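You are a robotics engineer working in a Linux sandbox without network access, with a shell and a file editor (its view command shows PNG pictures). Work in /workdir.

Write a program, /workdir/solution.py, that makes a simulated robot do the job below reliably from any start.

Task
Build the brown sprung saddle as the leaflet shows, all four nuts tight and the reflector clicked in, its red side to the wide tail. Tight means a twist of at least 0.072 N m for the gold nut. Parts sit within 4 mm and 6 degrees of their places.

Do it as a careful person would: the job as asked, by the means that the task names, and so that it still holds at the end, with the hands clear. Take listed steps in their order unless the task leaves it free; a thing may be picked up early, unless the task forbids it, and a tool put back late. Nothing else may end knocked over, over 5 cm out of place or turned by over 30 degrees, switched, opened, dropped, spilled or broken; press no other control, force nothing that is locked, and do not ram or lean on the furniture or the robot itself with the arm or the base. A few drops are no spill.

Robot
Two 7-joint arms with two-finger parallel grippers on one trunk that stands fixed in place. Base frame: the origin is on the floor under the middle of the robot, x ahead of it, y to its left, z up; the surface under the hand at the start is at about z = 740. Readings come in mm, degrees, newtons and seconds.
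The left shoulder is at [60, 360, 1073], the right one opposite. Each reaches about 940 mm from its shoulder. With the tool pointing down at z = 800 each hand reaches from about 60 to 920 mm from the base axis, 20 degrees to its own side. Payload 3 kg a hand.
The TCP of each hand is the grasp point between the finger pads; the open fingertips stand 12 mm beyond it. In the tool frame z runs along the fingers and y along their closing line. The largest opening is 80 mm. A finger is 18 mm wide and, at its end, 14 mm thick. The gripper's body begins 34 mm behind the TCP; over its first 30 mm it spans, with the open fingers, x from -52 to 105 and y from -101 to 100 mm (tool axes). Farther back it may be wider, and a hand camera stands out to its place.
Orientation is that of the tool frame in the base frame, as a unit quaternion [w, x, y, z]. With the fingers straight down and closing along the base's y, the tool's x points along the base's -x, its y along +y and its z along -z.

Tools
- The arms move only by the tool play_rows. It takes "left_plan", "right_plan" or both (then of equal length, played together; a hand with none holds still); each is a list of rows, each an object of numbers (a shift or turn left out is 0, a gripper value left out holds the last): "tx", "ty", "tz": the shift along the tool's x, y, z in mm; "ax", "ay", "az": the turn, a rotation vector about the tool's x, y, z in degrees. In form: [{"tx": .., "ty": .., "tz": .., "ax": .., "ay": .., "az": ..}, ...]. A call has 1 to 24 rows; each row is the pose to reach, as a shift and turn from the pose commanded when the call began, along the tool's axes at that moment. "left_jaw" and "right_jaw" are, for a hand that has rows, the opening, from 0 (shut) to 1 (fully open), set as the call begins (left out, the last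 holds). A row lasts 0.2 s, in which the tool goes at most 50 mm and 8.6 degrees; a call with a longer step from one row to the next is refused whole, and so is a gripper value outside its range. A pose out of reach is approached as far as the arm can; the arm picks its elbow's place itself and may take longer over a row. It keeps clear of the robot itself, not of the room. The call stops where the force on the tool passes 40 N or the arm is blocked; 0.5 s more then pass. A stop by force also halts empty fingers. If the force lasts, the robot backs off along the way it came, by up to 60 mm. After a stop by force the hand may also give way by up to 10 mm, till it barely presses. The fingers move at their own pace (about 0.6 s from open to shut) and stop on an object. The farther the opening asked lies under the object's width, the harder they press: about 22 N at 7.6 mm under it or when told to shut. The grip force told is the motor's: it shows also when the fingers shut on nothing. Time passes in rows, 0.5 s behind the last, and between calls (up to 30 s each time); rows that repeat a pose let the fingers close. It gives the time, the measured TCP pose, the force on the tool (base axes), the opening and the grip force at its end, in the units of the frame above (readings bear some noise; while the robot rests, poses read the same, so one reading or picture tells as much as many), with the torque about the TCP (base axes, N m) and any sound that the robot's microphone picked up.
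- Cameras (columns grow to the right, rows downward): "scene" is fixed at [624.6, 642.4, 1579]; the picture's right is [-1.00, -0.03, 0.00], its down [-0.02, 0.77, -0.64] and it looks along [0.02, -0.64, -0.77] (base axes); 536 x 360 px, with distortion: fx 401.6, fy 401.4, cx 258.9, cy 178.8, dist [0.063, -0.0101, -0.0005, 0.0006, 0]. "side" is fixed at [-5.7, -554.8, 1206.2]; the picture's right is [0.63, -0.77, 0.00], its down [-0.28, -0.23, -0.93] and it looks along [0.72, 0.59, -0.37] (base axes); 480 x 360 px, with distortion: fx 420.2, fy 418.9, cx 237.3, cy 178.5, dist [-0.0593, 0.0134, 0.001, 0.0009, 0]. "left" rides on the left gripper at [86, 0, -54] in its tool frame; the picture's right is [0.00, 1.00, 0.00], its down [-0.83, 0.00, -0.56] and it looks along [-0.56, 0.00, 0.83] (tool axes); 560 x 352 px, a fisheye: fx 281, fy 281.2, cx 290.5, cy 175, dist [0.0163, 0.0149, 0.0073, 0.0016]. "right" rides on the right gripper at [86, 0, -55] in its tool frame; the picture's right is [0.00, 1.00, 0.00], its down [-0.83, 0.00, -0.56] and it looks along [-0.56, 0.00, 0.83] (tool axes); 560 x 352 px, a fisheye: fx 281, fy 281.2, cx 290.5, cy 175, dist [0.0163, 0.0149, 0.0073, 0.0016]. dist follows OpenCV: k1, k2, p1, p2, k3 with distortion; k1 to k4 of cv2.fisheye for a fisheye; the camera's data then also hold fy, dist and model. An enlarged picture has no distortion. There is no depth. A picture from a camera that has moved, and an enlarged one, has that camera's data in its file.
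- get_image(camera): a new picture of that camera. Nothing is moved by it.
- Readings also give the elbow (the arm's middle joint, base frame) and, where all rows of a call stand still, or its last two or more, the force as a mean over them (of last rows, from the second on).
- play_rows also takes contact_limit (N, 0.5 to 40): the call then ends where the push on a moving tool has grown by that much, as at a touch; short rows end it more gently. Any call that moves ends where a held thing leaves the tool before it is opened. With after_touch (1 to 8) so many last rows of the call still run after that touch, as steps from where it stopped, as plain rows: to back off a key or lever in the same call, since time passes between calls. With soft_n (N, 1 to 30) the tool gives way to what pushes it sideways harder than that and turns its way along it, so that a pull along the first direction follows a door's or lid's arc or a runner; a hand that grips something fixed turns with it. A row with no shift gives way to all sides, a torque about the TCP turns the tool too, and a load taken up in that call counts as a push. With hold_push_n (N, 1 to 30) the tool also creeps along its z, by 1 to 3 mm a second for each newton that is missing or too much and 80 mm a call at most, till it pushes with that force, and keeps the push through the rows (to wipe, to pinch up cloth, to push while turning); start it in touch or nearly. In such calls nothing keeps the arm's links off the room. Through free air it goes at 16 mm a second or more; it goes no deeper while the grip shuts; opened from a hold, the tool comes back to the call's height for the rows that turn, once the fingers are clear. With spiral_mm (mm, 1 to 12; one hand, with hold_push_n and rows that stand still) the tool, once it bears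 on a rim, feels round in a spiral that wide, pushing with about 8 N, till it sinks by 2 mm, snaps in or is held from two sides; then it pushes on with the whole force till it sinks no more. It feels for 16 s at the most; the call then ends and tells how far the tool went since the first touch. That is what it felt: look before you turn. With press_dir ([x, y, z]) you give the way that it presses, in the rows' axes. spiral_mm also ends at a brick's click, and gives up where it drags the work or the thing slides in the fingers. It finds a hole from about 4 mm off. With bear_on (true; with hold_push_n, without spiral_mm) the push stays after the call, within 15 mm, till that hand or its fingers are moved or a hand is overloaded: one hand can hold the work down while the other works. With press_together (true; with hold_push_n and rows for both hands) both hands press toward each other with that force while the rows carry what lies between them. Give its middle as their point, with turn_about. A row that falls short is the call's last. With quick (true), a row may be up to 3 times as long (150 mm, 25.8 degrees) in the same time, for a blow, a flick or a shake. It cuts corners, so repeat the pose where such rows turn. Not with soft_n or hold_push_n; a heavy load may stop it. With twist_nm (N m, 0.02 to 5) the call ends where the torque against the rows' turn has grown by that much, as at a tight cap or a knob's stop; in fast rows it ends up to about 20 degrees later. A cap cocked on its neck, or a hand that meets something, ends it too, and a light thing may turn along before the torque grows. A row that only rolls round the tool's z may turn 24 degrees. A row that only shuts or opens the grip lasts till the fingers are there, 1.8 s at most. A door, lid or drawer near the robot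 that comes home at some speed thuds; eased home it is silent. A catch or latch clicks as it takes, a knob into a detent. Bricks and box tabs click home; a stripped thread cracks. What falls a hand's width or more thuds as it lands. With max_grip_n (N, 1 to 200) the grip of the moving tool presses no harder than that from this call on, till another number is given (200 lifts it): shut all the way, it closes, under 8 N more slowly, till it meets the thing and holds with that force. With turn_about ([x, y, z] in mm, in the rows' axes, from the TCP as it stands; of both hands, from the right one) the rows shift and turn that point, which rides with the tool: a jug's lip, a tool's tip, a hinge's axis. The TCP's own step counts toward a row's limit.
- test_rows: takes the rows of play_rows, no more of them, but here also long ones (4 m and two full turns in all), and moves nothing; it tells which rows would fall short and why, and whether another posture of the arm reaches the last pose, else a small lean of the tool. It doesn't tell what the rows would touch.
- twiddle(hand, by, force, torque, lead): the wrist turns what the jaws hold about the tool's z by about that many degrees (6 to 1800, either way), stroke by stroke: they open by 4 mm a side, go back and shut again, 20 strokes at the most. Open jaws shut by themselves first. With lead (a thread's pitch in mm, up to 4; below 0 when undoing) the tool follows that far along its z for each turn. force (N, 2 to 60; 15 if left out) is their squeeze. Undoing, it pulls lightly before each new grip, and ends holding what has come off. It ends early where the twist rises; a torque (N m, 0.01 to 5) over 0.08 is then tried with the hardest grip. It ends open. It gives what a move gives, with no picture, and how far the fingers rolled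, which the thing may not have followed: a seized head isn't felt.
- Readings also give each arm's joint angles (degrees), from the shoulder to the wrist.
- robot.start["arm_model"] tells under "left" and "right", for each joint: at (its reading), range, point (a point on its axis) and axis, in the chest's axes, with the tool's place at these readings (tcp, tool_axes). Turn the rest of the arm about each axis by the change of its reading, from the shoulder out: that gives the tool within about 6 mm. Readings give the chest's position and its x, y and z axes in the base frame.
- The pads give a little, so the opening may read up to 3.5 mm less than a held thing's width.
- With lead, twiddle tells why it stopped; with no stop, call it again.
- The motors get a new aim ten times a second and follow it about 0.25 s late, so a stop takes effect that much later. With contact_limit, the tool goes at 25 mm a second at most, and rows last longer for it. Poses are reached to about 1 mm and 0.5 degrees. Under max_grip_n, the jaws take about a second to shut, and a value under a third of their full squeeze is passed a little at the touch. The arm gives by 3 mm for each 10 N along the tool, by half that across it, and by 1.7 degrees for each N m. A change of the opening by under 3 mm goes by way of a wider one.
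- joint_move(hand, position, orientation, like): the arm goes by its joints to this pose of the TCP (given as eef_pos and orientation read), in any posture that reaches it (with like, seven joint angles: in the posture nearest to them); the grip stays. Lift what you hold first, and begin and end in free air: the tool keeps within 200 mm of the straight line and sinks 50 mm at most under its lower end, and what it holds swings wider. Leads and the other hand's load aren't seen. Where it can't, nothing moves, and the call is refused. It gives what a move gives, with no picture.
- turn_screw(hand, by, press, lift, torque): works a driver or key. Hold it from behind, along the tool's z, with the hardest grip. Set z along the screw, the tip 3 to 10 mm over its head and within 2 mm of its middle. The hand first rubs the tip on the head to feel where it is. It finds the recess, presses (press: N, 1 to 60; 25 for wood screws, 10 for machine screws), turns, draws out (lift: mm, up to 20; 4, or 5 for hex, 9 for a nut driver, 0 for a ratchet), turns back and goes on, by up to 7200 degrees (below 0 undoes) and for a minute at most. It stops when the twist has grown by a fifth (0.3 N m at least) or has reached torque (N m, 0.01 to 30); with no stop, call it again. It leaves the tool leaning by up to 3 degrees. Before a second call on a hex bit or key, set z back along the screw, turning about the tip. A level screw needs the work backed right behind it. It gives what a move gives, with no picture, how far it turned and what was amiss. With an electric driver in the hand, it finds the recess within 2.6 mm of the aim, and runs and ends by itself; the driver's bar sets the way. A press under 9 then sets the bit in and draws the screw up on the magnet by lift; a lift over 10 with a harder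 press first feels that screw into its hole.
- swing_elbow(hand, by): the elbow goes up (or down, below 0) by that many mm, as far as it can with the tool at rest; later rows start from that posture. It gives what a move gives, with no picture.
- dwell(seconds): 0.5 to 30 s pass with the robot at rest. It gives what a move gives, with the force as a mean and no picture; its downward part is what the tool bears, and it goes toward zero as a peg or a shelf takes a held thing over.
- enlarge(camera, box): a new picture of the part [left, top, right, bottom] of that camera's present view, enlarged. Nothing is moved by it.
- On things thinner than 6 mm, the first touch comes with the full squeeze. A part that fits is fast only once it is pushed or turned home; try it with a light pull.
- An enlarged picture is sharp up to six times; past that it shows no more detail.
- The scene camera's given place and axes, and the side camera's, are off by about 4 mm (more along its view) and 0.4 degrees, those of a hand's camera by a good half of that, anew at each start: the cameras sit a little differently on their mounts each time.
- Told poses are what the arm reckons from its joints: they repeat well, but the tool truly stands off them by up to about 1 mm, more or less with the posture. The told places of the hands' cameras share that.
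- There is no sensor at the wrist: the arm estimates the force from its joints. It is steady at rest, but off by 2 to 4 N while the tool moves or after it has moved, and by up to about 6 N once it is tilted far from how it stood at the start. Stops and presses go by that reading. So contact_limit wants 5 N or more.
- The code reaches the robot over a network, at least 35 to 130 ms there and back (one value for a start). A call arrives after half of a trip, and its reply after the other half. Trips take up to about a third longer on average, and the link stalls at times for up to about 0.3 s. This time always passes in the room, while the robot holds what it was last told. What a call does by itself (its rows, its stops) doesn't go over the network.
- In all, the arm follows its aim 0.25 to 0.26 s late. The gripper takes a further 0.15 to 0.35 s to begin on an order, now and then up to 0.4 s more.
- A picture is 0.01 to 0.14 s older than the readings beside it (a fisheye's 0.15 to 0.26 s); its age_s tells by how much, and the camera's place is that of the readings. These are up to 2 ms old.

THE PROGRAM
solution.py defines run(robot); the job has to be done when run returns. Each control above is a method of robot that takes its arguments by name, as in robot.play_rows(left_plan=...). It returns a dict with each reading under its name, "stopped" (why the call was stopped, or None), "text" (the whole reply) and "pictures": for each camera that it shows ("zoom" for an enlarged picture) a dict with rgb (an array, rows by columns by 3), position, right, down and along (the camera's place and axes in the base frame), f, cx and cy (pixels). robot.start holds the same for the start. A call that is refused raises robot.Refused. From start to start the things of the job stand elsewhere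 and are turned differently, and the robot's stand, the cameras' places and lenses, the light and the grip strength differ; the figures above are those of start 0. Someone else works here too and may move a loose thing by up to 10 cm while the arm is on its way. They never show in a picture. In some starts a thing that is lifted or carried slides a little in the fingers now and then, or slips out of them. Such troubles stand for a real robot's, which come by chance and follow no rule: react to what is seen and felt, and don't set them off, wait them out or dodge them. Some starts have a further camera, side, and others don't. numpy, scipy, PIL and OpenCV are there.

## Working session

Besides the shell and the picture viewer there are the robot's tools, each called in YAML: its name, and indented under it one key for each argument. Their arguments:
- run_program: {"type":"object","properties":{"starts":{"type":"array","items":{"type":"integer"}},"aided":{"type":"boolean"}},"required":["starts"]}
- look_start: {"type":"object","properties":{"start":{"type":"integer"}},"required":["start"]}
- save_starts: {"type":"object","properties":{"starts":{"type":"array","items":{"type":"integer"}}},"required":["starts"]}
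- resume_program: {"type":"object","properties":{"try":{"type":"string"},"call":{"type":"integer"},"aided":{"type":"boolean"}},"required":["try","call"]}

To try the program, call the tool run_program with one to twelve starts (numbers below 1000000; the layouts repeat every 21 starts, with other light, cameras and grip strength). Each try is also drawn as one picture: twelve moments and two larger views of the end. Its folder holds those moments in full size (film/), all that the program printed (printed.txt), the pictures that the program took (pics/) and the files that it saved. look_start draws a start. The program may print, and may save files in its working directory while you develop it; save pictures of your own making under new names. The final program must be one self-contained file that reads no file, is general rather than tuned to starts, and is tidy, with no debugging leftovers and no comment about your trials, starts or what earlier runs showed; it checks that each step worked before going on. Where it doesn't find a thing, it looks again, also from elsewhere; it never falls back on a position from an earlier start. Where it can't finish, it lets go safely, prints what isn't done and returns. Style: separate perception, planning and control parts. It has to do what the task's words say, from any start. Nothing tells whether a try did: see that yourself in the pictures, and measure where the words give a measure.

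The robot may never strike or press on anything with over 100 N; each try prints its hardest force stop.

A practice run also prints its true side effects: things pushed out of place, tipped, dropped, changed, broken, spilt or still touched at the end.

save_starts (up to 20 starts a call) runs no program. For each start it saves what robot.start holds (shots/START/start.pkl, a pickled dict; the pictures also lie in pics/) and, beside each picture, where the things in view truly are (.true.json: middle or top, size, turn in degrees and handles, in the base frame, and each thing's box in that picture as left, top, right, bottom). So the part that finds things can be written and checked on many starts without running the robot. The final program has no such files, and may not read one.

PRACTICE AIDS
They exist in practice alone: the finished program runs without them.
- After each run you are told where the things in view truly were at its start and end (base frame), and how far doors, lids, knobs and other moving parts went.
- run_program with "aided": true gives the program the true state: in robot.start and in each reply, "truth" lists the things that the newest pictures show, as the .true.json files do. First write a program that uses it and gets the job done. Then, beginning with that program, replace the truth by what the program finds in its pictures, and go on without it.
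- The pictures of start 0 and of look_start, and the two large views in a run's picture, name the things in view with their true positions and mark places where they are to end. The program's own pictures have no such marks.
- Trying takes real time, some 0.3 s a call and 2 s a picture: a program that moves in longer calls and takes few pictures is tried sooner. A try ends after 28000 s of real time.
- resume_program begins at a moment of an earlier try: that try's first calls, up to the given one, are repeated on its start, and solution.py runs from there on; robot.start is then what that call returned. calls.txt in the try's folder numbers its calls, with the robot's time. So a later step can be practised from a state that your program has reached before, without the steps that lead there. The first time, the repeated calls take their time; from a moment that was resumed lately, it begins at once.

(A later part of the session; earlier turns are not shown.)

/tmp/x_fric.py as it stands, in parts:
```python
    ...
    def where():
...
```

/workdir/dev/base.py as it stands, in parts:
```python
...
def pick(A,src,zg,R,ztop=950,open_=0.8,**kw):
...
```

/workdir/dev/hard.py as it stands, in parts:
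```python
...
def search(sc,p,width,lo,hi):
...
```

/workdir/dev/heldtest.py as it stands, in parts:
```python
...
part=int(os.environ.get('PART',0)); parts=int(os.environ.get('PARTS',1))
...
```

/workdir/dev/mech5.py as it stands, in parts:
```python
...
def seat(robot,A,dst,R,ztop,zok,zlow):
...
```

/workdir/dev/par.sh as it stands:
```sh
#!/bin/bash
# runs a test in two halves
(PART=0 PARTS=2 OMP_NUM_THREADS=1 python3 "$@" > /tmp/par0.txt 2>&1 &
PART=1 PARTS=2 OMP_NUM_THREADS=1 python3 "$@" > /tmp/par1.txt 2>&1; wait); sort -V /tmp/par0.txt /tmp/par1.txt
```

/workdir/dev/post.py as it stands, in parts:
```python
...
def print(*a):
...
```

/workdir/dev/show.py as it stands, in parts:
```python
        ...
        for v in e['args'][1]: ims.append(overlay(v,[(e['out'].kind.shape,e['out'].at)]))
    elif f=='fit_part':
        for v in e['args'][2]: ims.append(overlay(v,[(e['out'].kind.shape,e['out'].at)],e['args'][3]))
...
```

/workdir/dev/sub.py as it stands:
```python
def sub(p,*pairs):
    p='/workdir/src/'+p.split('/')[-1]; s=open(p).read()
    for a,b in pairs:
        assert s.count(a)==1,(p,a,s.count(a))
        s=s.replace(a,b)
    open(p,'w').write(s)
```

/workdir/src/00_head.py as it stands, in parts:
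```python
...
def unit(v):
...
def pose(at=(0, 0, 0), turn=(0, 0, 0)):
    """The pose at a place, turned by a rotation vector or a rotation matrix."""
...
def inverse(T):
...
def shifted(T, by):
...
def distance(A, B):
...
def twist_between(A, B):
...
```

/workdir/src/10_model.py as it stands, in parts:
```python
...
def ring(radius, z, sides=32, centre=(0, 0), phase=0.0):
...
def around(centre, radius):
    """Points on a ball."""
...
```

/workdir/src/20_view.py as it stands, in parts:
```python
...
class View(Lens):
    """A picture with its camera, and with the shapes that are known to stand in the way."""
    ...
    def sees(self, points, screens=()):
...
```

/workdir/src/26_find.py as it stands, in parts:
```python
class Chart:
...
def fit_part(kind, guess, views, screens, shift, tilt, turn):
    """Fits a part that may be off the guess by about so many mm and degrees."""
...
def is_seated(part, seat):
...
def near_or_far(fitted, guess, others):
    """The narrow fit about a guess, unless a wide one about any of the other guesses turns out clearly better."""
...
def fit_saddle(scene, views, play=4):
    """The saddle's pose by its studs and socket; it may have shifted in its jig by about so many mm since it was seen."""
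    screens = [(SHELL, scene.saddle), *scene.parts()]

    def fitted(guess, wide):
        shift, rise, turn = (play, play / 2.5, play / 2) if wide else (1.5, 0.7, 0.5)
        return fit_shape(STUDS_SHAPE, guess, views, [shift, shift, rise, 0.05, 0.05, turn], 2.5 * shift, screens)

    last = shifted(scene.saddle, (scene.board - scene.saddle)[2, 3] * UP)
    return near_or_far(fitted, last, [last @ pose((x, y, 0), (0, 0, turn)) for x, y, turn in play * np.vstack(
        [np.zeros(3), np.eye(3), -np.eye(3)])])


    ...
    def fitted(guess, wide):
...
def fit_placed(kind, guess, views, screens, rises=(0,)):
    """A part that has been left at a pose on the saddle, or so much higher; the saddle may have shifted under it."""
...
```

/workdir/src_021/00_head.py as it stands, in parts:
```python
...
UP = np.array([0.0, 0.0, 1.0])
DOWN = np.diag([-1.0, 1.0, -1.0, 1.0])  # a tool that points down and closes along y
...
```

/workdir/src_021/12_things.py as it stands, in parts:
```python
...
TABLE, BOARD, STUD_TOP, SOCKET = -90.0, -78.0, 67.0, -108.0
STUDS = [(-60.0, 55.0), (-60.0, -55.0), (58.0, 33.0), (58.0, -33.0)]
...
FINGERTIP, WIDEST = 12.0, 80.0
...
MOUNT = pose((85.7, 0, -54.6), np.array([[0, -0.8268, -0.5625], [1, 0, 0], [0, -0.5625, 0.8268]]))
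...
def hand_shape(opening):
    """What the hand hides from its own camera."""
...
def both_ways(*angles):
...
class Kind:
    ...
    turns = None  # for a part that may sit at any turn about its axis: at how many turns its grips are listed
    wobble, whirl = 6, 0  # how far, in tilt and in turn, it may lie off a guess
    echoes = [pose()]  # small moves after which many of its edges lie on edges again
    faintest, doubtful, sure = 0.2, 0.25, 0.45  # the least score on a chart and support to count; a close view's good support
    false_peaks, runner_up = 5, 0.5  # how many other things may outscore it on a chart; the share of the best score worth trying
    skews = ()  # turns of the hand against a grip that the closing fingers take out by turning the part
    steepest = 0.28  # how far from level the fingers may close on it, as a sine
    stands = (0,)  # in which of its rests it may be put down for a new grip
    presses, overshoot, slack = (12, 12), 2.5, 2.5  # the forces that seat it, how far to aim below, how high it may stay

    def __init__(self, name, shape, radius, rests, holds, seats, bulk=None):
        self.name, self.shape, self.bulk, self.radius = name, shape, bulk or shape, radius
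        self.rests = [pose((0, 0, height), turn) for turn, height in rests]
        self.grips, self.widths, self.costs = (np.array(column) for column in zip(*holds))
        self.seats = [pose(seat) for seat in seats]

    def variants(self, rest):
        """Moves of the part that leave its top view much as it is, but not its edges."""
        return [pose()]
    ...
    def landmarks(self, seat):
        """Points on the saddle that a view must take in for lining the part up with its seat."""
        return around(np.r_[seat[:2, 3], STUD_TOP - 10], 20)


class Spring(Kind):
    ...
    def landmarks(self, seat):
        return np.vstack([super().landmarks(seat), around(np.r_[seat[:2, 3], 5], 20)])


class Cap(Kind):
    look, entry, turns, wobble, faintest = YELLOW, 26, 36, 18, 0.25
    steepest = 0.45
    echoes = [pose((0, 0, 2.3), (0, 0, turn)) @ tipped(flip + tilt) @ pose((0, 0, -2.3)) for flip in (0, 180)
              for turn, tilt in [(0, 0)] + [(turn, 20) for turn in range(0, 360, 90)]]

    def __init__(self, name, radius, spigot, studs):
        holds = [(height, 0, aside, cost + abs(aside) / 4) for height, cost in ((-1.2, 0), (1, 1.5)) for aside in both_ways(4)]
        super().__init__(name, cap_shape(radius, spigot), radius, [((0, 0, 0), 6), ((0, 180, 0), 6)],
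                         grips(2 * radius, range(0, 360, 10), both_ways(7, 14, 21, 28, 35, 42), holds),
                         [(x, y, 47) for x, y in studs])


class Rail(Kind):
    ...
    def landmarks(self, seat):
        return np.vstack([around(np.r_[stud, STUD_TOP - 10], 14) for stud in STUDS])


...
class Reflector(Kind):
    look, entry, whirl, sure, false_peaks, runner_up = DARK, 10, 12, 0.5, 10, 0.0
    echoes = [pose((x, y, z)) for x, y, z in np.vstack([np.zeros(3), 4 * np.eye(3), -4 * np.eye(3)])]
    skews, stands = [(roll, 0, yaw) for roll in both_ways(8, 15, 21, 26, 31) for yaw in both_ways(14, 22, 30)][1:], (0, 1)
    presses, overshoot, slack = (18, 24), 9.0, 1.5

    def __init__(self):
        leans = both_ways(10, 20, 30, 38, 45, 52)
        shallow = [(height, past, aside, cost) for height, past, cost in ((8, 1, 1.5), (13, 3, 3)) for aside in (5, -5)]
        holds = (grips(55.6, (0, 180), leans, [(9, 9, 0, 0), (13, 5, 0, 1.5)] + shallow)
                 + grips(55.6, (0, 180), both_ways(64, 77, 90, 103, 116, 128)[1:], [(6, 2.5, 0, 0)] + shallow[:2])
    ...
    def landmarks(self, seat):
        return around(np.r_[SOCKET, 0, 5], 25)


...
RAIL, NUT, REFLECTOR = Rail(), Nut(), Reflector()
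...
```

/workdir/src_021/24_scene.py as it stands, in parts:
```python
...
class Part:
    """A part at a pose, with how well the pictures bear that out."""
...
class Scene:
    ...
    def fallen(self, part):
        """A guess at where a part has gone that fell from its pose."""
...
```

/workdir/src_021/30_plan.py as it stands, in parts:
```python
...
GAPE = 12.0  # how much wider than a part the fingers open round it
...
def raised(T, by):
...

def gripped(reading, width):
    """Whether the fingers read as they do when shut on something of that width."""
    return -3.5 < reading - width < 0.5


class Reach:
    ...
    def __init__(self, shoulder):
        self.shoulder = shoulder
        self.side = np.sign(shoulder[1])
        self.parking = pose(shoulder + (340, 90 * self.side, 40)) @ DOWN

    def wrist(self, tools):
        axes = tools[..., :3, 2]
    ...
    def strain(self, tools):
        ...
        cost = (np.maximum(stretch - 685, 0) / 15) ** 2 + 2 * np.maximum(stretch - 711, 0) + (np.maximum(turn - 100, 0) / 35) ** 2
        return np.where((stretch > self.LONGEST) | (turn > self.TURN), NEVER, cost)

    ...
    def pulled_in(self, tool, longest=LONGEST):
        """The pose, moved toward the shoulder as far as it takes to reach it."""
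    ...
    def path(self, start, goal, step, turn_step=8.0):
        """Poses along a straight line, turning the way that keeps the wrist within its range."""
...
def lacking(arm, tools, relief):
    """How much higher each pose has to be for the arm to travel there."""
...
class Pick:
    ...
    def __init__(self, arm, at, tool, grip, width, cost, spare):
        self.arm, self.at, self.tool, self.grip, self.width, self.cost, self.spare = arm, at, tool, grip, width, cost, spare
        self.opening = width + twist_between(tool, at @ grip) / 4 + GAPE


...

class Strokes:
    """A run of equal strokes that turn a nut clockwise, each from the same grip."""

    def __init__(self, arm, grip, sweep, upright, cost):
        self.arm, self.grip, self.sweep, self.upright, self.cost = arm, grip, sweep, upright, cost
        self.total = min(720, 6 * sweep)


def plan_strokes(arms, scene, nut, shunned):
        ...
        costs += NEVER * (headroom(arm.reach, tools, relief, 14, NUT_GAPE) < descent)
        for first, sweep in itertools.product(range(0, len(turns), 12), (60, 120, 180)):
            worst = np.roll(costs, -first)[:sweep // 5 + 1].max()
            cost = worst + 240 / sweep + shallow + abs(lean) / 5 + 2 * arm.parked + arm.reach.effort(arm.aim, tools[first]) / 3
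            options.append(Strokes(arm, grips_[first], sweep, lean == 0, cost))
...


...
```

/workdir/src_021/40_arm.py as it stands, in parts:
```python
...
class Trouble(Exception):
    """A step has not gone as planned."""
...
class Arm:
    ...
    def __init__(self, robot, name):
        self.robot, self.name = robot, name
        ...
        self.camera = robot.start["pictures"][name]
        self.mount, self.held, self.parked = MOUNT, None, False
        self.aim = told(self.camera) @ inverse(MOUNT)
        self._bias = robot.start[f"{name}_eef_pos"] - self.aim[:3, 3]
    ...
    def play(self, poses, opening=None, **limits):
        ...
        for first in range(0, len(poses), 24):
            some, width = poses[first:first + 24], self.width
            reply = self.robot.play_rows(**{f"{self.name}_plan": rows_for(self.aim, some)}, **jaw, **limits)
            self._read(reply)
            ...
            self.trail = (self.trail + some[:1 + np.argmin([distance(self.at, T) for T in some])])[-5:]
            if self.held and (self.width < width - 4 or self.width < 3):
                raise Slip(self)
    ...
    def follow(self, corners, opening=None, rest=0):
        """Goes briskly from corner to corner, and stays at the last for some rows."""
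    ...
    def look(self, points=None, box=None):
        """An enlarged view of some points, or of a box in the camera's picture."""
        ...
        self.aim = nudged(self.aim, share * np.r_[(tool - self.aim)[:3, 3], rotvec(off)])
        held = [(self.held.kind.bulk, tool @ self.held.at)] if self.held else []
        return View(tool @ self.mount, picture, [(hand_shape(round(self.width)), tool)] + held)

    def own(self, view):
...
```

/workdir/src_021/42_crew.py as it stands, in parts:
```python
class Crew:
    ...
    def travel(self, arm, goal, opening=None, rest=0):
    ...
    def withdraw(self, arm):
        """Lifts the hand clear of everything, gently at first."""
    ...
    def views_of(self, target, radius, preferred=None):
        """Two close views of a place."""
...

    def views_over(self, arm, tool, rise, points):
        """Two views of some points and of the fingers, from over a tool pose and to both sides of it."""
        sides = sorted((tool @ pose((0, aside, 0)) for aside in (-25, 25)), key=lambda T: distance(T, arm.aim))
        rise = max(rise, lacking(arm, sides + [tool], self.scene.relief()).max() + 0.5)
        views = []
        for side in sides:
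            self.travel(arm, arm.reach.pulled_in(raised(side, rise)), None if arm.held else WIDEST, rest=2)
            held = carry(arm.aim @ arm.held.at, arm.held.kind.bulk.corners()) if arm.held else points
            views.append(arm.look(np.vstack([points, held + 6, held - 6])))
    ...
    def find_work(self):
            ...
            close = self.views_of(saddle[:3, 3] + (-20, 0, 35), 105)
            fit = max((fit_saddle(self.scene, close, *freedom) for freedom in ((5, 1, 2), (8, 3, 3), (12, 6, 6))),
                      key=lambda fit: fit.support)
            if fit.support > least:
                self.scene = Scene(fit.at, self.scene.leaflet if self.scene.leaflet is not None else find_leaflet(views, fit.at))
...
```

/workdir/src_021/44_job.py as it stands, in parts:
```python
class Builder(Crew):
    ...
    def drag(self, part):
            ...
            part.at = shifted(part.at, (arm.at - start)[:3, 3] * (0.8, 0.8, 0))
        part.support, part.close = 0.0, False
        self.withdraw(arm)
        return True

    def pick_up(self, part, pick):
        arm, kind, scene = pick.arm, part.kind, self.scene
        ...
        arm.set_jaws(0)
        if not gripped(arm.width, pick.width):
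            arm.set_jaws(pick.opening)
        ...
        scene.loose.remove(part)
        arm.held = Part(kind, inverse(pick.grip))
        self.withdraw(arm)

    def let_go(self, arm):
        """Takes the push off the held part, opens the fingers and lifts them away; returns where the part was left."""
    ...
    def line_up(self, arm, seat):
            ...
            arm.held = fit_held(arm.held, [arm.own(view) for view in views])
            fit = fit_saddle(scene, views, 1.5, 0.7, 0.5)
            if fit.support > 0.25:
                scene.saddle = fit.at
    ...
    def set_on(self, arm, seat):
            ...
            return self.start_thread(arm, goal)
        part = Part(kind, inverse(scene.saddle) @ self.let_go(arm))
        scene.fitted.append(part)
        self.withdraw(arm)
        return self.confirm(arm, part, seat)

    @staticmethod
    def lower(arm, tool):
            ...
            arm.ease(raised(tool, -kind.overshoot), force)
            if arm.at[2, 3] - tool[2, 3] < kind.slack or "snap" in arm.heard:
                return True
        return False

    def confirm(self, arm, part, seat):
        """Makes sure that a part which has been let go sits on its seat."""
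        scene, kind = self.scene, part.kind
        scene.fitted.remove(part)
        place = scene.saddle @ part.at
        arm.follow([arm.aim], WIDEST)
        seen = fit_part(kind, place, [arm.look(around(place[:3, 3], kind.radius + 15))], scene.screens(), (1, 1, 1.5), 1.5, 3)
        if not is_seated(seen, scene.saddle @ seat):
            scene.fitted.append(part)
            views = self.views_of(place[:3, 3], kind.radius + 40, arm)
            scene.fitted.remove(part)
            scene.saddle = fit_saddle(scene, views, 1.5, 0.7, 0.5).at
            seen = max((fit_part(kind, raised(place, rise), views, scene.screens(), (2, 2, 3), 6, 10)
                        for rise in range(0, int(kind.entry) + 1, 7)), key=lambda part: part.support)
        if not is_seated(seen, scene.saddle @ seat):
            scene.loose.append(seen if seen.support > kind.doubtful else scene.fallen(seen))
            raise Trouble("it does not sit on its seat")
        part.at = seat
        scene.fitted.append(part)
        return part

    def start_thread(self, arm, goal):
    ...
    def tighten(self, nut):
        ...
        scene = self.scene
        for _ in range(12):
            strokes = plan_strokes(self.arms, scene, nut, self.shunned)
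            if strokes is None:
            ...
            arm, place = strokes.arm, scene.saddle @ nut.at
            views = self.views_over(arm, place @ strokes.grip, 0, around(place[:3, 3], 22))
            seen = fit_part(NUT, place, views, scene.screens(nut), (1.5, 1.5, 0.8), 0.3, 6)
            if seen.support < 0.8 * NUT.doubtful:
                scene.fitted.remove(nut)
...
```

View /tmp/a.png

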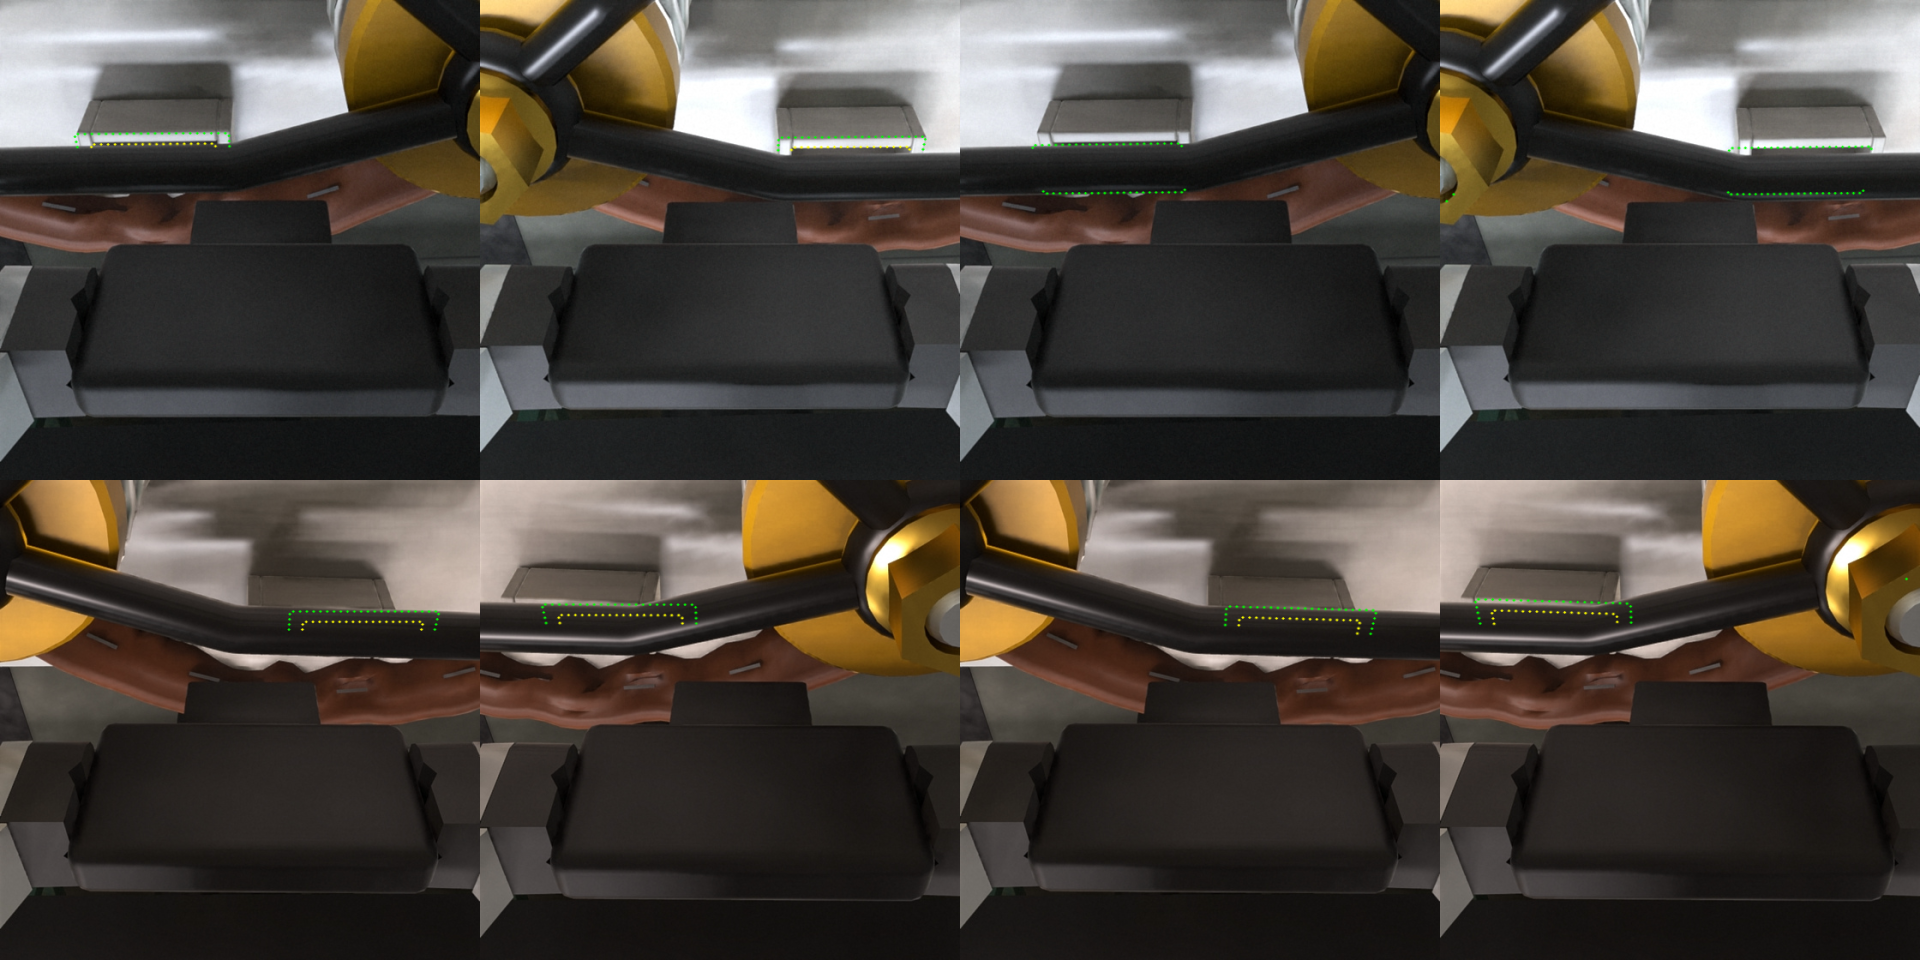

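```bash
cd /workdir && cat > /tmp/e.py <<'E'
import sys; sys.path.insert(0,'dev')
from sub import sub
sub('12_things.py',
('''    presses, overshoot, slack = (12, 12), 2.5, 2.5  # the forces that seat it, how far to aim below, how high it may stay
''','''    presses, overshoot, slack = (12, 12), 2.5, 2.5  # the forces that seat it, how far to aim below, how high it may stay
    clicks = False  # whether it is heard to come home
'''),
('''        """Points on the saddle that a view must take in for lining the part up with its seat."""
        return around(np.r_[seat[:2, 3], STUD_TOP - 10], 20)
''','''        """The places on the saddle that a view must take in for lining the part up with its seat."""
        return [(*seat[:2, 3], STUD_TOP - 6)]
'''),
('''        return np.vstack([super().landmarks(seat), around(np.r_[seat[:2, 3], 5], 20)])
''','''        return super().landmarks(seat) + [(*seat[:2, 3], 8)]
'''),
('''    steepest = 0.45
''','''    steepest, slack = 0.45, 8.0  # far down its stud it may be let go, if the pads meet the spring first
'''),
('''        return np.vstack([around(np.r_[stud, STUD_TOP - 10], 14) for stud in STUDS])
''','''        return [(*stud, STUD_TOP - 6) for stud in STUDS]
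'''),
('''    presses, overshoot, slack = (18, 24), 9.0, 1.5
''','''    presses, overshoot, slack, clicks = (18, 24), 9.0, 1.5, True
'''),
('''        return around(np.r_[SOCKET, 0, 5], 25)
''','''        return [(SOCKET, -9, 10), (SOCKET, 9, 10)]
'''))
sub('26_find.py',
('''(play, play / 2.5, play / 2) if wide''','''(play, play / 2.5, 0.7 * play) if wide'''),
('''    return near_or_far(fitted, last, [last @ pose((x, y, 0), (0, 0, turn)) for x, y, turn in play * np.vstack(
        [np.zeros(3), np.eye(3), -np.eye(3)])])
''','''    return near_or_far(fitted, last, [last] + [shifted(last, by) for by in ring(play, 0, 6)])
'''))
sub('30_plan.py',
('''        self.parking = pose(shoulder + (340, 90 * self.side, 40)) @ DOWN
''','''        self.parking = pose(shoulder + (340, 90 * self.side, 40)) @ DOWN
        self.other_parking = self.parking[:2, 3] * (1, -1)
'''),
('''        return np.where((stretch > self.LONGEST)''','''        cost += (np.maximum(340 - stretch, 0) / 25) ** 2
        cost += np.maximum(270 - np.linalg.norm(tools[..., :2, 3] - self.other_parking, axis=-1), 0) / 25
        return np.where((stretch > self.LONGEST)'''),
('''        self.opening = width + twist_between(tool, at @ grip) / 4 + GAPE
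''','''        self.excess = twist_between(tool, at @ grip) / 4  # how much wider the part is to fingers that come at it askew
        self.opening = width + self.excess + GAPE
'''),
('''def gripped(reading, width):
    """Whether the fingers read as they do when shut on something of that width."""
    return -3.5 < reading - width < 0.5
''','''def gripped(reading, width, excess=0.5):
    """Whether the fingers read as they do when shut on something of that width."""
    return -3.5 < reading - width < excess
'''),
('''class Strokes:
''','''def plan_sighting(arm, scene, tool, least_rise, targets):
    """Two poses, over a tool pose and to both sides of it, from which the hand's camera has a clear view of some places."""
    relief, marks, options = scene.relief(), np.vstack([target + ring(12, 0, 8) for target in targets]), []
    screens, ahead = scene.screens(), unit(np.cross(tool[:3, 1], UP))
    for along_, extra in itertools.product(both_ways(25), (0, 20, 45)):
        sides = [shifted(tool, along_ * ahead + aside * tool[:3, 1]) for aside in (-25, 25)]
        rise = max(least_rise, lacking(arm, sides + [tool], relief).max() + 0.5) + extra
        sides = [arm.reach.pulled_in(raised(side, rise)) for side in sides]
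        cost = (abs(along_) + extra) / 100
        for side in sides:
            view = View(side @ MOUNT, arm.camera, arm.screens(side))
            slope = unit(view.eye - marks.mean(0))[2]
            cost += 1.5 * (1 - view.sees(marks, screens).mean()) + 3 * max(0.0, 0.45 - slope) + arm.reach.strain(side) / 50
        options.append((cost, sides))
    return sorted(min(options, key=lambda option: option[0])[1], key=lambda side: distance(side, arm.aim))


class Strokes:
'''),
('''        self.total = min(720, 6 * sweep)
''','''        self.total = sweep if sweep % 60 else min(720, 6 * sweep)  # a short stroke leaves the flats elsewhere
'''),
('''range(0, len(turns), 12), (60, 120, 180))''','''range(0, len(turns), 12), (30, 60, 120, 180))'''),
('''            cost = worst + 240 / sweep + shallow''','''            cost = worst + 240 / sweep + 4 * (sweep < 60) + shallow'''))
sub('40_arm.py',
('''        self.mount, self.held, self.parked = MOUNT, None, False
''','''        self.mount, self.parked = MOUNT, False
        self.held, self.span = None, 0.0  # the part in the fingers, in the tool's frame, and its width there
'''),
('''            some, width = poses[first:first + 24], self.width
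''','''            some = poses[first:first + 24]
'''),
('''(self.width < width - 4 or self.width < 3)''','''self.width < self.span - 5.5'''),
('''        held = [(self.held.kind.bulk, tool @ self.held.at)] if self.held else []
        return View(tool @ self.mount, picture, [(hand_shape(round(self.width)), tool)] + held)
''','''        return View(tool @ self.mount, picture, self.screens(tool))

    def screens(self, tool):
        """What the hand and its load hide from its camera when it stands at a pose."""
        return [(hand_shape(round(self.width)), tool)] + ([(self.held.kind.bulk, tool @ self.held.at)] if self.held else [])
'''))
sub('42_crew.py',
('''    def views_over(self, arm, tool, rise, points):
        """Two views of some points and of the fingers, from over a tool pose and to both sides of it."""
        sides = sorted((tool @ pose((0, aside, 0)) for aside in (-25, 25)), key=lambda T: distance(T, arm.aim))
        rise = max(rise, lacking(arm, sides + [tool], self.scene.relief()).max() + 0.5)
        views = []
        for side in sides:
            self.travel(arm, arm.reach.pulled_in(raised(side, rise)), None if arm.held else WIDEST, rest=2)
''','''    def views_over(self, arm, tool, rise, targets):
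        """Two views of some places and of what the fingers hold, from over a tool pose."""
        points, views = np.vstack([around(target, 21) for target in targets]), []
        for side in plan_sighting(arm, self.scene, tool, rise, targets):
            self.travel(arm, side, None if arm.held else WIDEST, rest=2)
'''),
('''            fit = max((fit_saddle(self.scene, close, *freedom) for freedom in ((5, 1, 2), (8, 3, 3), (12, 6, 6))),
                      key=lambda fit: fit.support)
''','''            fit = max((fit_saddle(self.scene, close, play) for play in (5, 10)), key=lambda fit: fit.support)
'''))
sub('44_job.py',
('''            part.support, part.close = 0.0, False
            raise Trouble("it is no longer where it was")
        tool = shifted(pick.tool, (now.at - pick.at)[:3, 3])
''','''            part.support, part.close = 0.0, False
            self.shunned.append(pick.tool)
            raise Trouble("it is not to be seen where it was")
        tool = shifted(pick.tool, np.clip((now.at - pick.at)[:3, 3], -2, 2))
'''),
('''gripped(arm.width, pick.width):''','''gripped(arm.width, pick.width, 1 + pick.excess):'''),
('''        arm.held = Part(kind, inverse(pick.grip))
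''','''        arm.held, arm.span = Part(kind, inverse(pick.grip)), pick.width
'''),
('''            fit = fit_saddle(scene, views, 1.5, 0.7, 0.5)
''','''            fit = fit_saddle(scene, views)
'''),
('''        part = Part(kind, inverse(scene.saddle) @ self.let_go(arm))
        scene.fitted.append(part)
        self.withdraw(arm)
        return self.confirm(arm, part, seat)
''','''        clicked, part = kind.clicks and "snap" in arm.heard, Part(kind, inverse(scene.saddle) @ self.let_go(arm))
        scene.fitted.append(part)
        self.withdraw(arm)
        if not clicked:
            self.confirm(arm, part, seat)
        part.at = seat
        return part
'''),
('''            if arm.at[2, 3] - tool[2, 3] < kind.slack or "snap" in arm.heard:
                return True
        return False
''','''            if "snap" in arm.heard if kind.clicks else arm.at[2, 3] - tool[2, 3] < kind.slack:
                return True
        return arm.at[2, 3] - tool[2, 3] < kind.slack
'''),
('''        scene.fitted.remove(part)
        place = scene.saddle @ part.at
        arm.follow([arm.aim], WIDEST)
        seen = fit_part(kind, place, [arm.look(around(place[:3, 3], kind.radius + 15))], scene.screens(), (1, 1, 1.5), 1.5, 3)
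        if not is_seated(seen, scene.saddle @ seat):
            scene.fitted.append(part)
            views = self.views_of(place[:3, 3], kind.radius + 40, arm)
            scene.fitted.remove(part)
            scene.saddle = fit_saddle(scene, views, 1.5, 0.7, 0.5).at
            seen = max((fit_part(kind, raised(place, rise), views, scene.screens(), (2, 2, 3), 6, 10)
                        for rise in range(0, int(kind.entry) + 1, 7)), key=lambda part: part.support)
        if not is_seated(seen, scene.saddle @ seat):
            scene.loose.append(seen if seen.support > kind.doubtful else scene.fallen(seen))
            raise Trouble("it does not sit on its seat")
        part.at = seat
        scene.fitted.append(part)
        return part
''','''        place = scene.saddle @ part.at
        place[2, 3] = (scene.saddle @ seat)[2, 3]
        arm.follow([arm.aim], WIDEST)
        view = arm.look(around(place[:3, 3], kind.radius + 15))
        seen = fit_part(kind, place, [view], scene.screens(part), (1, 1, 1.5), 1.5, 3)
        if not is_seated(seen, scene.saddle @ seat):
            views = self.views_of(place[:3, 3], kind.radius + 40, arm)
            scene.saddle = fit_saddle(scene, views).at
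            seen = fit_placed(kind, place, views, scene.screens(part), range(0, int(kind.entry) + 1, 7))
        if not is_seated(seen, scene.saddle @ seat):
            scene.fitted.remove(part)
            scene.loose.append(seen if seen.support > kind.doubtful else scene.fallen(seen))
            raise Trouble("it does not sit on its seat")
'''),
('''        for _ in range(12):
            strokes''','''        for _ in range(20):
            strokes'''),
('''around(place[:3, 3], 22))
            seen = fit_part(NUT, place, views, scene.screens(nut), (1.5, 1.5, 0.8), 0.3, 6)
''','''[place[:3, 3]])
            seen = fit_placed(NUT, place, views, scene.screens(nut))
'''))
E
python3 /tmp/e.py; sed -i 's/^spy(.fit_saddle.,saddle_text)/spy("fit_placed",lambda r,k,g,*a:show(r)+f" moved {(r.at-g)[:3,3]}")\n&/' dev/post.py; sed -i "s/elif f=='fit_part':/elif f in('fit_part','fit_placed'):/" dev/show.py; grep -n "def fit_placed" -A8 src/26_find.py;  dev/par.sh dev/heldtest.py fit_saddle | cut -c1-200 | awk '{split($0,a,"->"); print}' | python3 -c "
import sys,re
for l in sys.stdin:
    m=re.search(r'near (\S+) far (\S+)',l)
    if not m or float(m[2])>1.1*float(m[1]): print(l.rstrip())"
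```

```text
240:def fit_placed(kind, guess, views, screens, rises=(0,)):
241-    """A part that has been left at a pose on the saddle, or so much higher; the saddle may have shifted under it."""
242-    def fitted(at, wide):
243-        return fit_part(kind, at, views, screens, *(((4, 4, 3), 5, 10) if wide else ((1.5, 1.5, 1), 1, 4)))
244-
245-    return near_or_far(fitted, guess, [shifted(guess, rise * UP) for rise in rises])
021_start1 92 line_up n 57 0.56->0.62 [1.1 1.8 0.1] yaw 0.3 -> [-0.4  2.2  0.1] yaw 0.6 t0.7 | near 0.44 far 0.62 apart 3.6
021_start1 178 line_up n 64 0.71->0.87 [-0.7 -0.  -0.5] yaw 0.4 -> [ 0.1  1.7 -0.7] yaw -1.3 t0.8 | near 0.74 far 0.87 apart 1.8
021_start1 214 line_up n 261 0.54->0.65 [0.4 0.9 2.3] yaw 2.1 -> [0.8 4.9 2.4] yaw -1.6 t1.2 | near 0.54 far 0.65 apart 4.0
021_start1 216 line_up n 226 0.53->0.71 [0.4 1.2 2.4] yaw 2.0 -> [0.2 3.5 2.4] yaw -0.4 t1.2 | near 0.52 far 0.71 apart 2.8
021_start1 218 line_up n 226 0.54->0.70 [-0.   2.4  2.3] yaw 1.8 -> [-1.2  5.8  2.5] yaw 0.9 t1.2 | near 0.53 far 0.70 apart 4.8
021_start1 220 line_up n 227 0.62->0.76 [0.5 3.8 2.3] yaw 0.4 -> [-1.7  3.8  2.6] yaw -1.3 t1.1 | near 0.63 far 0.76 apart 3.3
021_start1 236 line_up n 224 0.64->0.66 [1.4 3.8 2.4] yaw 0.4 -> [2.  3.7 2.1] yaw 0.5 t1.2 | near 0.66 far 0.74 apart 4.4
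021_start1 304 line_up n 237 0.31->0.79 [10.7  1.1  1.4] yaw 1.1 -> [ 0.5  0.7 -0.4] yaw 0.6 t1.1 | near 0.32 far 0.79 apart 11.1
021_start1 306 line_up n 249 0.32->0.81 [10.8  1.1  1.4] yaw 1.0 -> [ 0.3  1.1 -0.1] yaw 0.8 t1.1 | near 0.33 far 0.81 apart 11.6
021_start1 308 line_up n 255 0.35->0.84 [10.7  1.   1.3] yaw 0.9 -> [ 0.2  0.9 -0.1] yaw 0.7 t1.1 | near 0.36 far 0.84 apart 11.6
021_start1 310 line_up n 269 0.28->0.70 [11.   1.2  1.3] yaw 0.9 -> [ 0.5  1.2 -0.2] yaw 0.8 t1.1 | near 0.28 far 0.70 apart 11.5
021_start2 133 line_up n 65 0.61->0.74 [-1.   1.4  1. ] yaw 1.8 -> [ 0.5 -0.4  1.1] yaw 0.2 t0.9 | near 0.61 far 0.74 apart 2.2
021_start2 221 line_up n 123 0.31->0.40 [-0.9 -5.5  0.5] yaw 2.4 -> [0.1 1.3 0.5] yaw 0.0 t0.9 | near 0.30 far 0.40 apart 6.9
021_start2 223 line_up n 114 0.42->0.74 [ 0.  -5.1  0.4] yaw 2.1 -> [-0.3 -0.8 -0.2] yaw -0.0 t0.8 | near 0.42 far 0.74 apart 4.4
021_start2 225 line_up n 113 0.43->0.80 [ 0.1 -5.1  0.3] yaw 1.9 -> [-0.5 -0.5 -0.6] yaw 0.1 t0.8 | near 0.43 far 0.80 apart 4.8
021_start2 227 line_up n 105 0.52->0.80 [ 0.  -4.9  0.3] yaw 1.7 -> [-0.5 -0.8 -0.6] yaw 0.0 t0.8 | near 0.50 far 0.80 apart 4.7
021_start2 238 line_up n 101 0.63->0.73 [ 0.2 -2.8  0.3] yaw 1.1 -> [-0.5 -0.8 -0.5] yaw -0.1 t0.8 | near 0.52 far 0.73 apart 4.6
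021_start2 240 line_up n 117 0.61->0.81 [ 0.  -2.3  0.1] yaw 0.8 -> [-0.4 -1.  -0.5] yaw -0.1 t0.8 | near 0.57 far 0.81 apart 2.1
021_start6 199 line_up n 236 0.49->0.65 [-1.5  0.7  0.9] yaw 2.1 -> [-1.3 -0.5  0.6] yaw -0.3 t1.0 | near 0.48 far 0.65 apart 1.6
021_start8 175 line_up n 128 0.46->0.68 [-0.6  1.7  0.2] yaw 2.1 -> [-0.5 -0.8  0.2] yaw -0.0 t0.8 | near 0.47 far 0.68 apart 2.5
021_start8 245 line_up n 228 0.30->0.64 [-1.4 -2.1  0.6] yaw 2.9 -> [-1.3 -0.9  0.4] yaw -0.0 t1.0 | near 0.30 far 0.64 apart 1.2
021_start8 247 line_up n 232 0.43->0.64 [-1.4  0.1  0.6] yaw 2.1 -> [-1.4 -0.8  0.5] yaw -0.0 t1.0 | near 0.43 far 0.64 apart 0.9
021_start9 163 line_up n 87 0.53->0.79 [1.1 3.1 0.4] yaw 1.7 -> [1.3 0.8 0.6] yaw -0.2 t0.8 | near 0.53 far 0.79 apart 2.5
021_start9 227 line_up n 97 0.53->0.75 [-0.2  0.6  0.5] yaw -0.5 -> [-4.6  3.5 -1.5] yaw -0.0 t0.8 | near 0.54 far 0.75 apart 5.5
021_start17 39 line_up n 269 0.48->0.48 [-0.9  3.1 -0.2] yaw -3.8 -> [-0.9  3.2 -0.4] yaw -3.8 t0.9 | near 0.48 far 0.54 apart 5.0
021_start17 61 line_up n 386 0.25->0.56 [-1.6  4.5  0.5] yaw -3.9 -> [ 1.2 -0.8  0.8] yaw 0.2 t1.1 | near 0.27 far 0.56 apart 6.6
021_start17 63 line_up n 379 0.27->0.56 [-1.6  4.  -1.4] yaw -4.3 -> [ 1.2 -0.8  0.5] yaw 0.2 t1.1 | near 0.27 far 0.56 apart 5.9
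021_start17 65 line_up n 410 0.25->0.56 [-1.6  3.1 -2.7] yaw -4.4 -> [ 1.2 -1.   0.6] yaw 0.3 t1.1 | near 0.28 far 0.56 apart 6.5
021_start17 67 line_up n 409 0.28->0.56 [-2.   4.3 -2.2] yaw -5.1 -> [ 1.2 -1.1  0.6] yaw 0.2 t1.1 | near 0.27 far 0.56 apart 6.5
021_start17 69 line_up n 429 0.27->0.56 [-2.1  4.1 -3.5] yaw -4.9 -> [ 1.1 -1.1  0.5] yaw 0.4 t1.2 | near 0.27 far 0.56 apart 6.5
021_start17 71 line_up n 439 0.27->0.53 [-2.   3.1 -4.5] yaw -4.5 -> [ 0.9 -1.1  0.5] yaw 0.5 t1.1 | near 0.28 far 0.53 apart 6.5
021_start17 85 line_up n 324 0.22->0.54 [-4.9  3.9 -4.4] yaw -4.6 -> [ 0.1 -1.4 -0.2] yaw 0.6 t1.0 | near 0.19 far 0.54 apart 6.2
021_start17 87 line_up n 330 0.23->0.51 [-4.6  3.4 -4.4] yaw -4.6 -> [ 0.5 -1.7 -0.1] yaw 0.5 t1.0 | near 0.32 far 0.51 apart 7.8
021_start17 89 line_up n 326 0.23->0.53 [-4.7  3.6 -4.4] yaw -4.6 -> [ 0.3 -1.5 -0.2] yaw 0.6 t1.0 | near 0.32 far 0.53 apart 7.8
```

```bash
cd /workdir && python3 - <<'E'
import sys; sys.path.insert(0,'dev')
from sub import sub
sub('26_find.py',
('''    return near_or_far(fitted, last, [last] + [shifted(last, by) for by in ring(play, 0, 6)])
''','''    moves = np.vstack([np.zeros(3), ring(play, 0, 4), ring(2.2 * play, 0, 8)])
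    return near_or_far(fitted, last, [shifted(last, move) for move in moves])
'''),
('''    """The saddle's pose by its studs and socket; it may have shifted in its jig by about so many mm since it was seen."""''',
 '''    """The saddle's pose by its studs and socket; it may have shifted in its jig by a few times the play since it was seen."""'''))
E
cat dev/refltest.py; time dev/par.sh dev/refltest.py | cut -c1-170 | tail -50
```

```text
import sys,time; sys.path.insert(0,'dev')
import lib
if len(sys.argv)>1 and sys.argv[1].endswith('.py'): exec(open(sys.argv[1]).read(),vars(lib))
from lib import *
part=int(os.environ.get('PART',0)); parts=int(os.environ.get('PARTS',1))
for name,by,a,pics,t,out in pickle.load(open('dev/reflsets.pkl','rb'))[part::parts]:
    sc,V,c,half=thaw(a,pics); out=thaw(out)
    if name.startswith('020_start2'):
        s=raised(sc.saddle,6.5); sc=Scene(s,sc.leaflet)
    sc.missing=lambda kind:1*(kind is REFLECTOR)
    dec=[p for p in out if p.kind is RAIL and p.support>.5]
    t0=time.process_time(); F=spot_parts(sc,V,c,half,decoys=dec)
    inside=(np.abs(t['centre']-c)[:2]<np.array(half)-20).all()
    print(name,by,'IN ' if inside else 'out','|',' '.join(f"[{'T' if d<20 else 'f'} {p.support:.2f}"+(f" d{d:.0f} tilt{angle(p.at[:3,2],UP):.0f} yaw{wrapped(heading(p.at[:3,0])-t['yaw']-90):.0f}]" if d<20 else ']') for p in F for d in [np.linalg.norm(p.at[:3,3]-t['centre'])]),f'{time.process_time()-t0:.1f}s',flush=True)
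015_start3#5 _chart IN  | [f 0.38] [T 0.76 d2 tilt1 yaw0] [f 0.45] [f 0.42] [f 0.39] [f 0.34] 18.0s
015_start3#71 inspect out |  3.8s
015_start5#5 _chart IN  | [f 0.35] [T 0.62 d1 tilt1 yaw-0] [f 0.38] [f 0.27] [f 0.29] [f 0.27] 21.3s
015_start5#64 _chart IN  | [T 0.62 d1 tilt1 yaw0] [f 0.32] 22.5s
015_start5#65 _chart IN  | [f 0.31] [T 0.61 d1 tilt1 yaw0] [f 0.32] [f 0.27] [f 0.38] 20.5s
015_start5#75 _chart IN  | [f 0.35] [T 0.61 d1 tilt1 yaw1] [f 0.41] [f 0.32] [f 0.26] 21.4s
015_start5#89 _chart IN  | [f 0.36] [T 0.63 d2 tilt1 yaw1] [f 0.28] [f 0.36] 20.7s
015_start5#95 _chart IN  | [f 0.44] [T 0.63 d2 tilt1 yaw1] [f 0.43] [f 0.25] [f 0.30] [f 0.43] 20.3s
016_start0#5 _chart IN  | [f 0.32] [f 0.41] [f 0.27] [T 0.62 d3 tilt1 yaw-1] [f 0.30] [f 0.31] [f 0.27] [f 0.40] 20.2s
016_start0#134 inspect out | [T 0.54 d4 tilt3 yaw1] 2.1s
016_start0#209 inspect IN  | [T 0.63 d1 tilt1 yaw0] 3.0s
016_start3#5 _chart IN  | [f 0.32] [T 0.78 d2 tilt2 yaw0] [f 0.45] [f 0.38] [f 0.36] 17.2s
016_start3#48 inspect out |  5.5s
016_start3#94 _chart IN  | [f 0.25] [f 0.29] [f 0.35] [f 0.29] [f 0.33] [f 0.26] [T 0.60 d1 tilt1 yaw-1] [f 0.26] 23.2s
016_start3#254 inspect IN  | [T 0.72 d1 tilt1 yaw-0] 4.5s
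016_start5#5 _chart IN  | [f 0.25] [T 0.61 d1 tilt1 yaw-1] [f 0.46] [f 0.27] [f 0.40] 19.1s
016_start5#48 inspect out | [f 0.33] 4.6s
016_start5#199 inspect IN  | [T 0.58 d1 tilt1 yaw1] [f 0.26] [f 0.26] 6.5s
016_start7#5 _chart IN  | [f 0.26] [f 0.43] [T 0.60 d2 tilt2 yaw-1] [f 0.29] [f 0.27] [f 0.33] 18.9s
016_start7#192 _chart IN  | [T 0.65 d2 tilt2 yaw0] [f 0.27] [f 0.36] [f 0.29] 24.7s
016_start7#200 _chart IN  | [T 0.64 d2 tilt0 yaw0] [f 0.34] [f 0.26] [f 0.29] 24.5s
017_start8#5 _chart IN  | [T 0.63 d1 tilt2 yaw-1] [f 0.38] [f 0.44] [f 0.37] 24.8s
017_start8#169 _chart IN  | [f 0.27] [f 0.29] [T 0.52 d1 tilt2 yaw-0] [f 0.39] 30.1s
017_start8#170 _chart IN  | [T 0.51 d2 tilt1 yaw-1] [f 0.33] [f 0.36] 29.7s
017_start8#185 inspect out | [f 0.35] [T 0.44 d6 tilt8 yaw-1] [f 0.28] 19.0s
017_start8#212 inspect out | [f 0.30] 5.7s
017_start8#229 _chart IN  | [T 0.49 d2 tilt1 yaw-1] [f 0.31] [f 0.31] 30.0s
017_start10#5 _chart IN  | [T 0.66 d1 tilt0 yaw-0] [f 0.44] [f 0.26] [f 0.31] 22.0s
017_start10#36 _chart IN  | [f 0.32] [f 0.41] [T 0.58 d1 tilt1 yaw1] 26.8s
017_start10#132 _chart IN  | [T 0.56 d2 tilt3 yaw0] [f 0.30] [f 0.25] [f 0.26] [f 0.33] 25.3s
017_start10#143 _chart IN  | [f 0.30] [T 0.65 d1 tilt0 yaw-0] [f 0.31] [f 0.41] [f 0.40] 25.3s
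017_start10#146 inspect out | [f 0.42] 0.7s
017_start10#237 inspect out | [f 0.30] 0.7s
020_start2#5 _chart IN  | [f 0.28] [T 0.72 d1 tilt2 yaw1] [f 0.43] [f 0.31] [f 0.29] [f 0.33] 24.2s
020_start2#26 inspect out | [f 0.28] 4.5s
020_start2#94 inspect out | [f 0.28] 3.9s
020_start2#131 inspect out |  1.5s
020_start2#196 inspect out |  1.0s
020_start2#230 inspect IN  | [T 0.68 d1 tilt1 yaw-0] [f 0.35] 2.9s
020_start2#238 inspect IN  | [T 0.70 d1 tilt1 yaw0] [f 0.32] 3.1s
020_start8#5 _chart IN  | [T 0.63 d1 tilt2 yaw-1] [f 0.38] [f 0.29] [f 0.47] [f 0.37] [f 0.30] 25.2s
020_start8#14 inspect out | [T 0.55 d3 tilt1 yaw0] 2.5s
real	5m31.517s
user	10m32.758s
sys	0m2.218s
```

```bash
cd /workdir; ls; wc -l src/*.py; ls runs | tail -20
```

```text
dev
pics
runs
shots
solution.py
src
src_016
src_021
start0
view
    82 src/00_head.py
   150 src/10_model.py
   289 src/12_things.py
   207 src/20_view.py
   117 src/24_scene.py
   246 src/26_find.py
   405 src/30_plan.py
   133 src/40_arm.py
   125 src/42_crew.py
   283 src/44_job.py
  2037 total
016_start5
016_start7
017_start10
017_start8
018_start10
019_start10
020_start2
020_start8
021_start1
021_start10
021_start11
021_start15
021_start17
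021_start19
021_start2
021_start4
021_start6
021_start7
021_start8
021_start9
```

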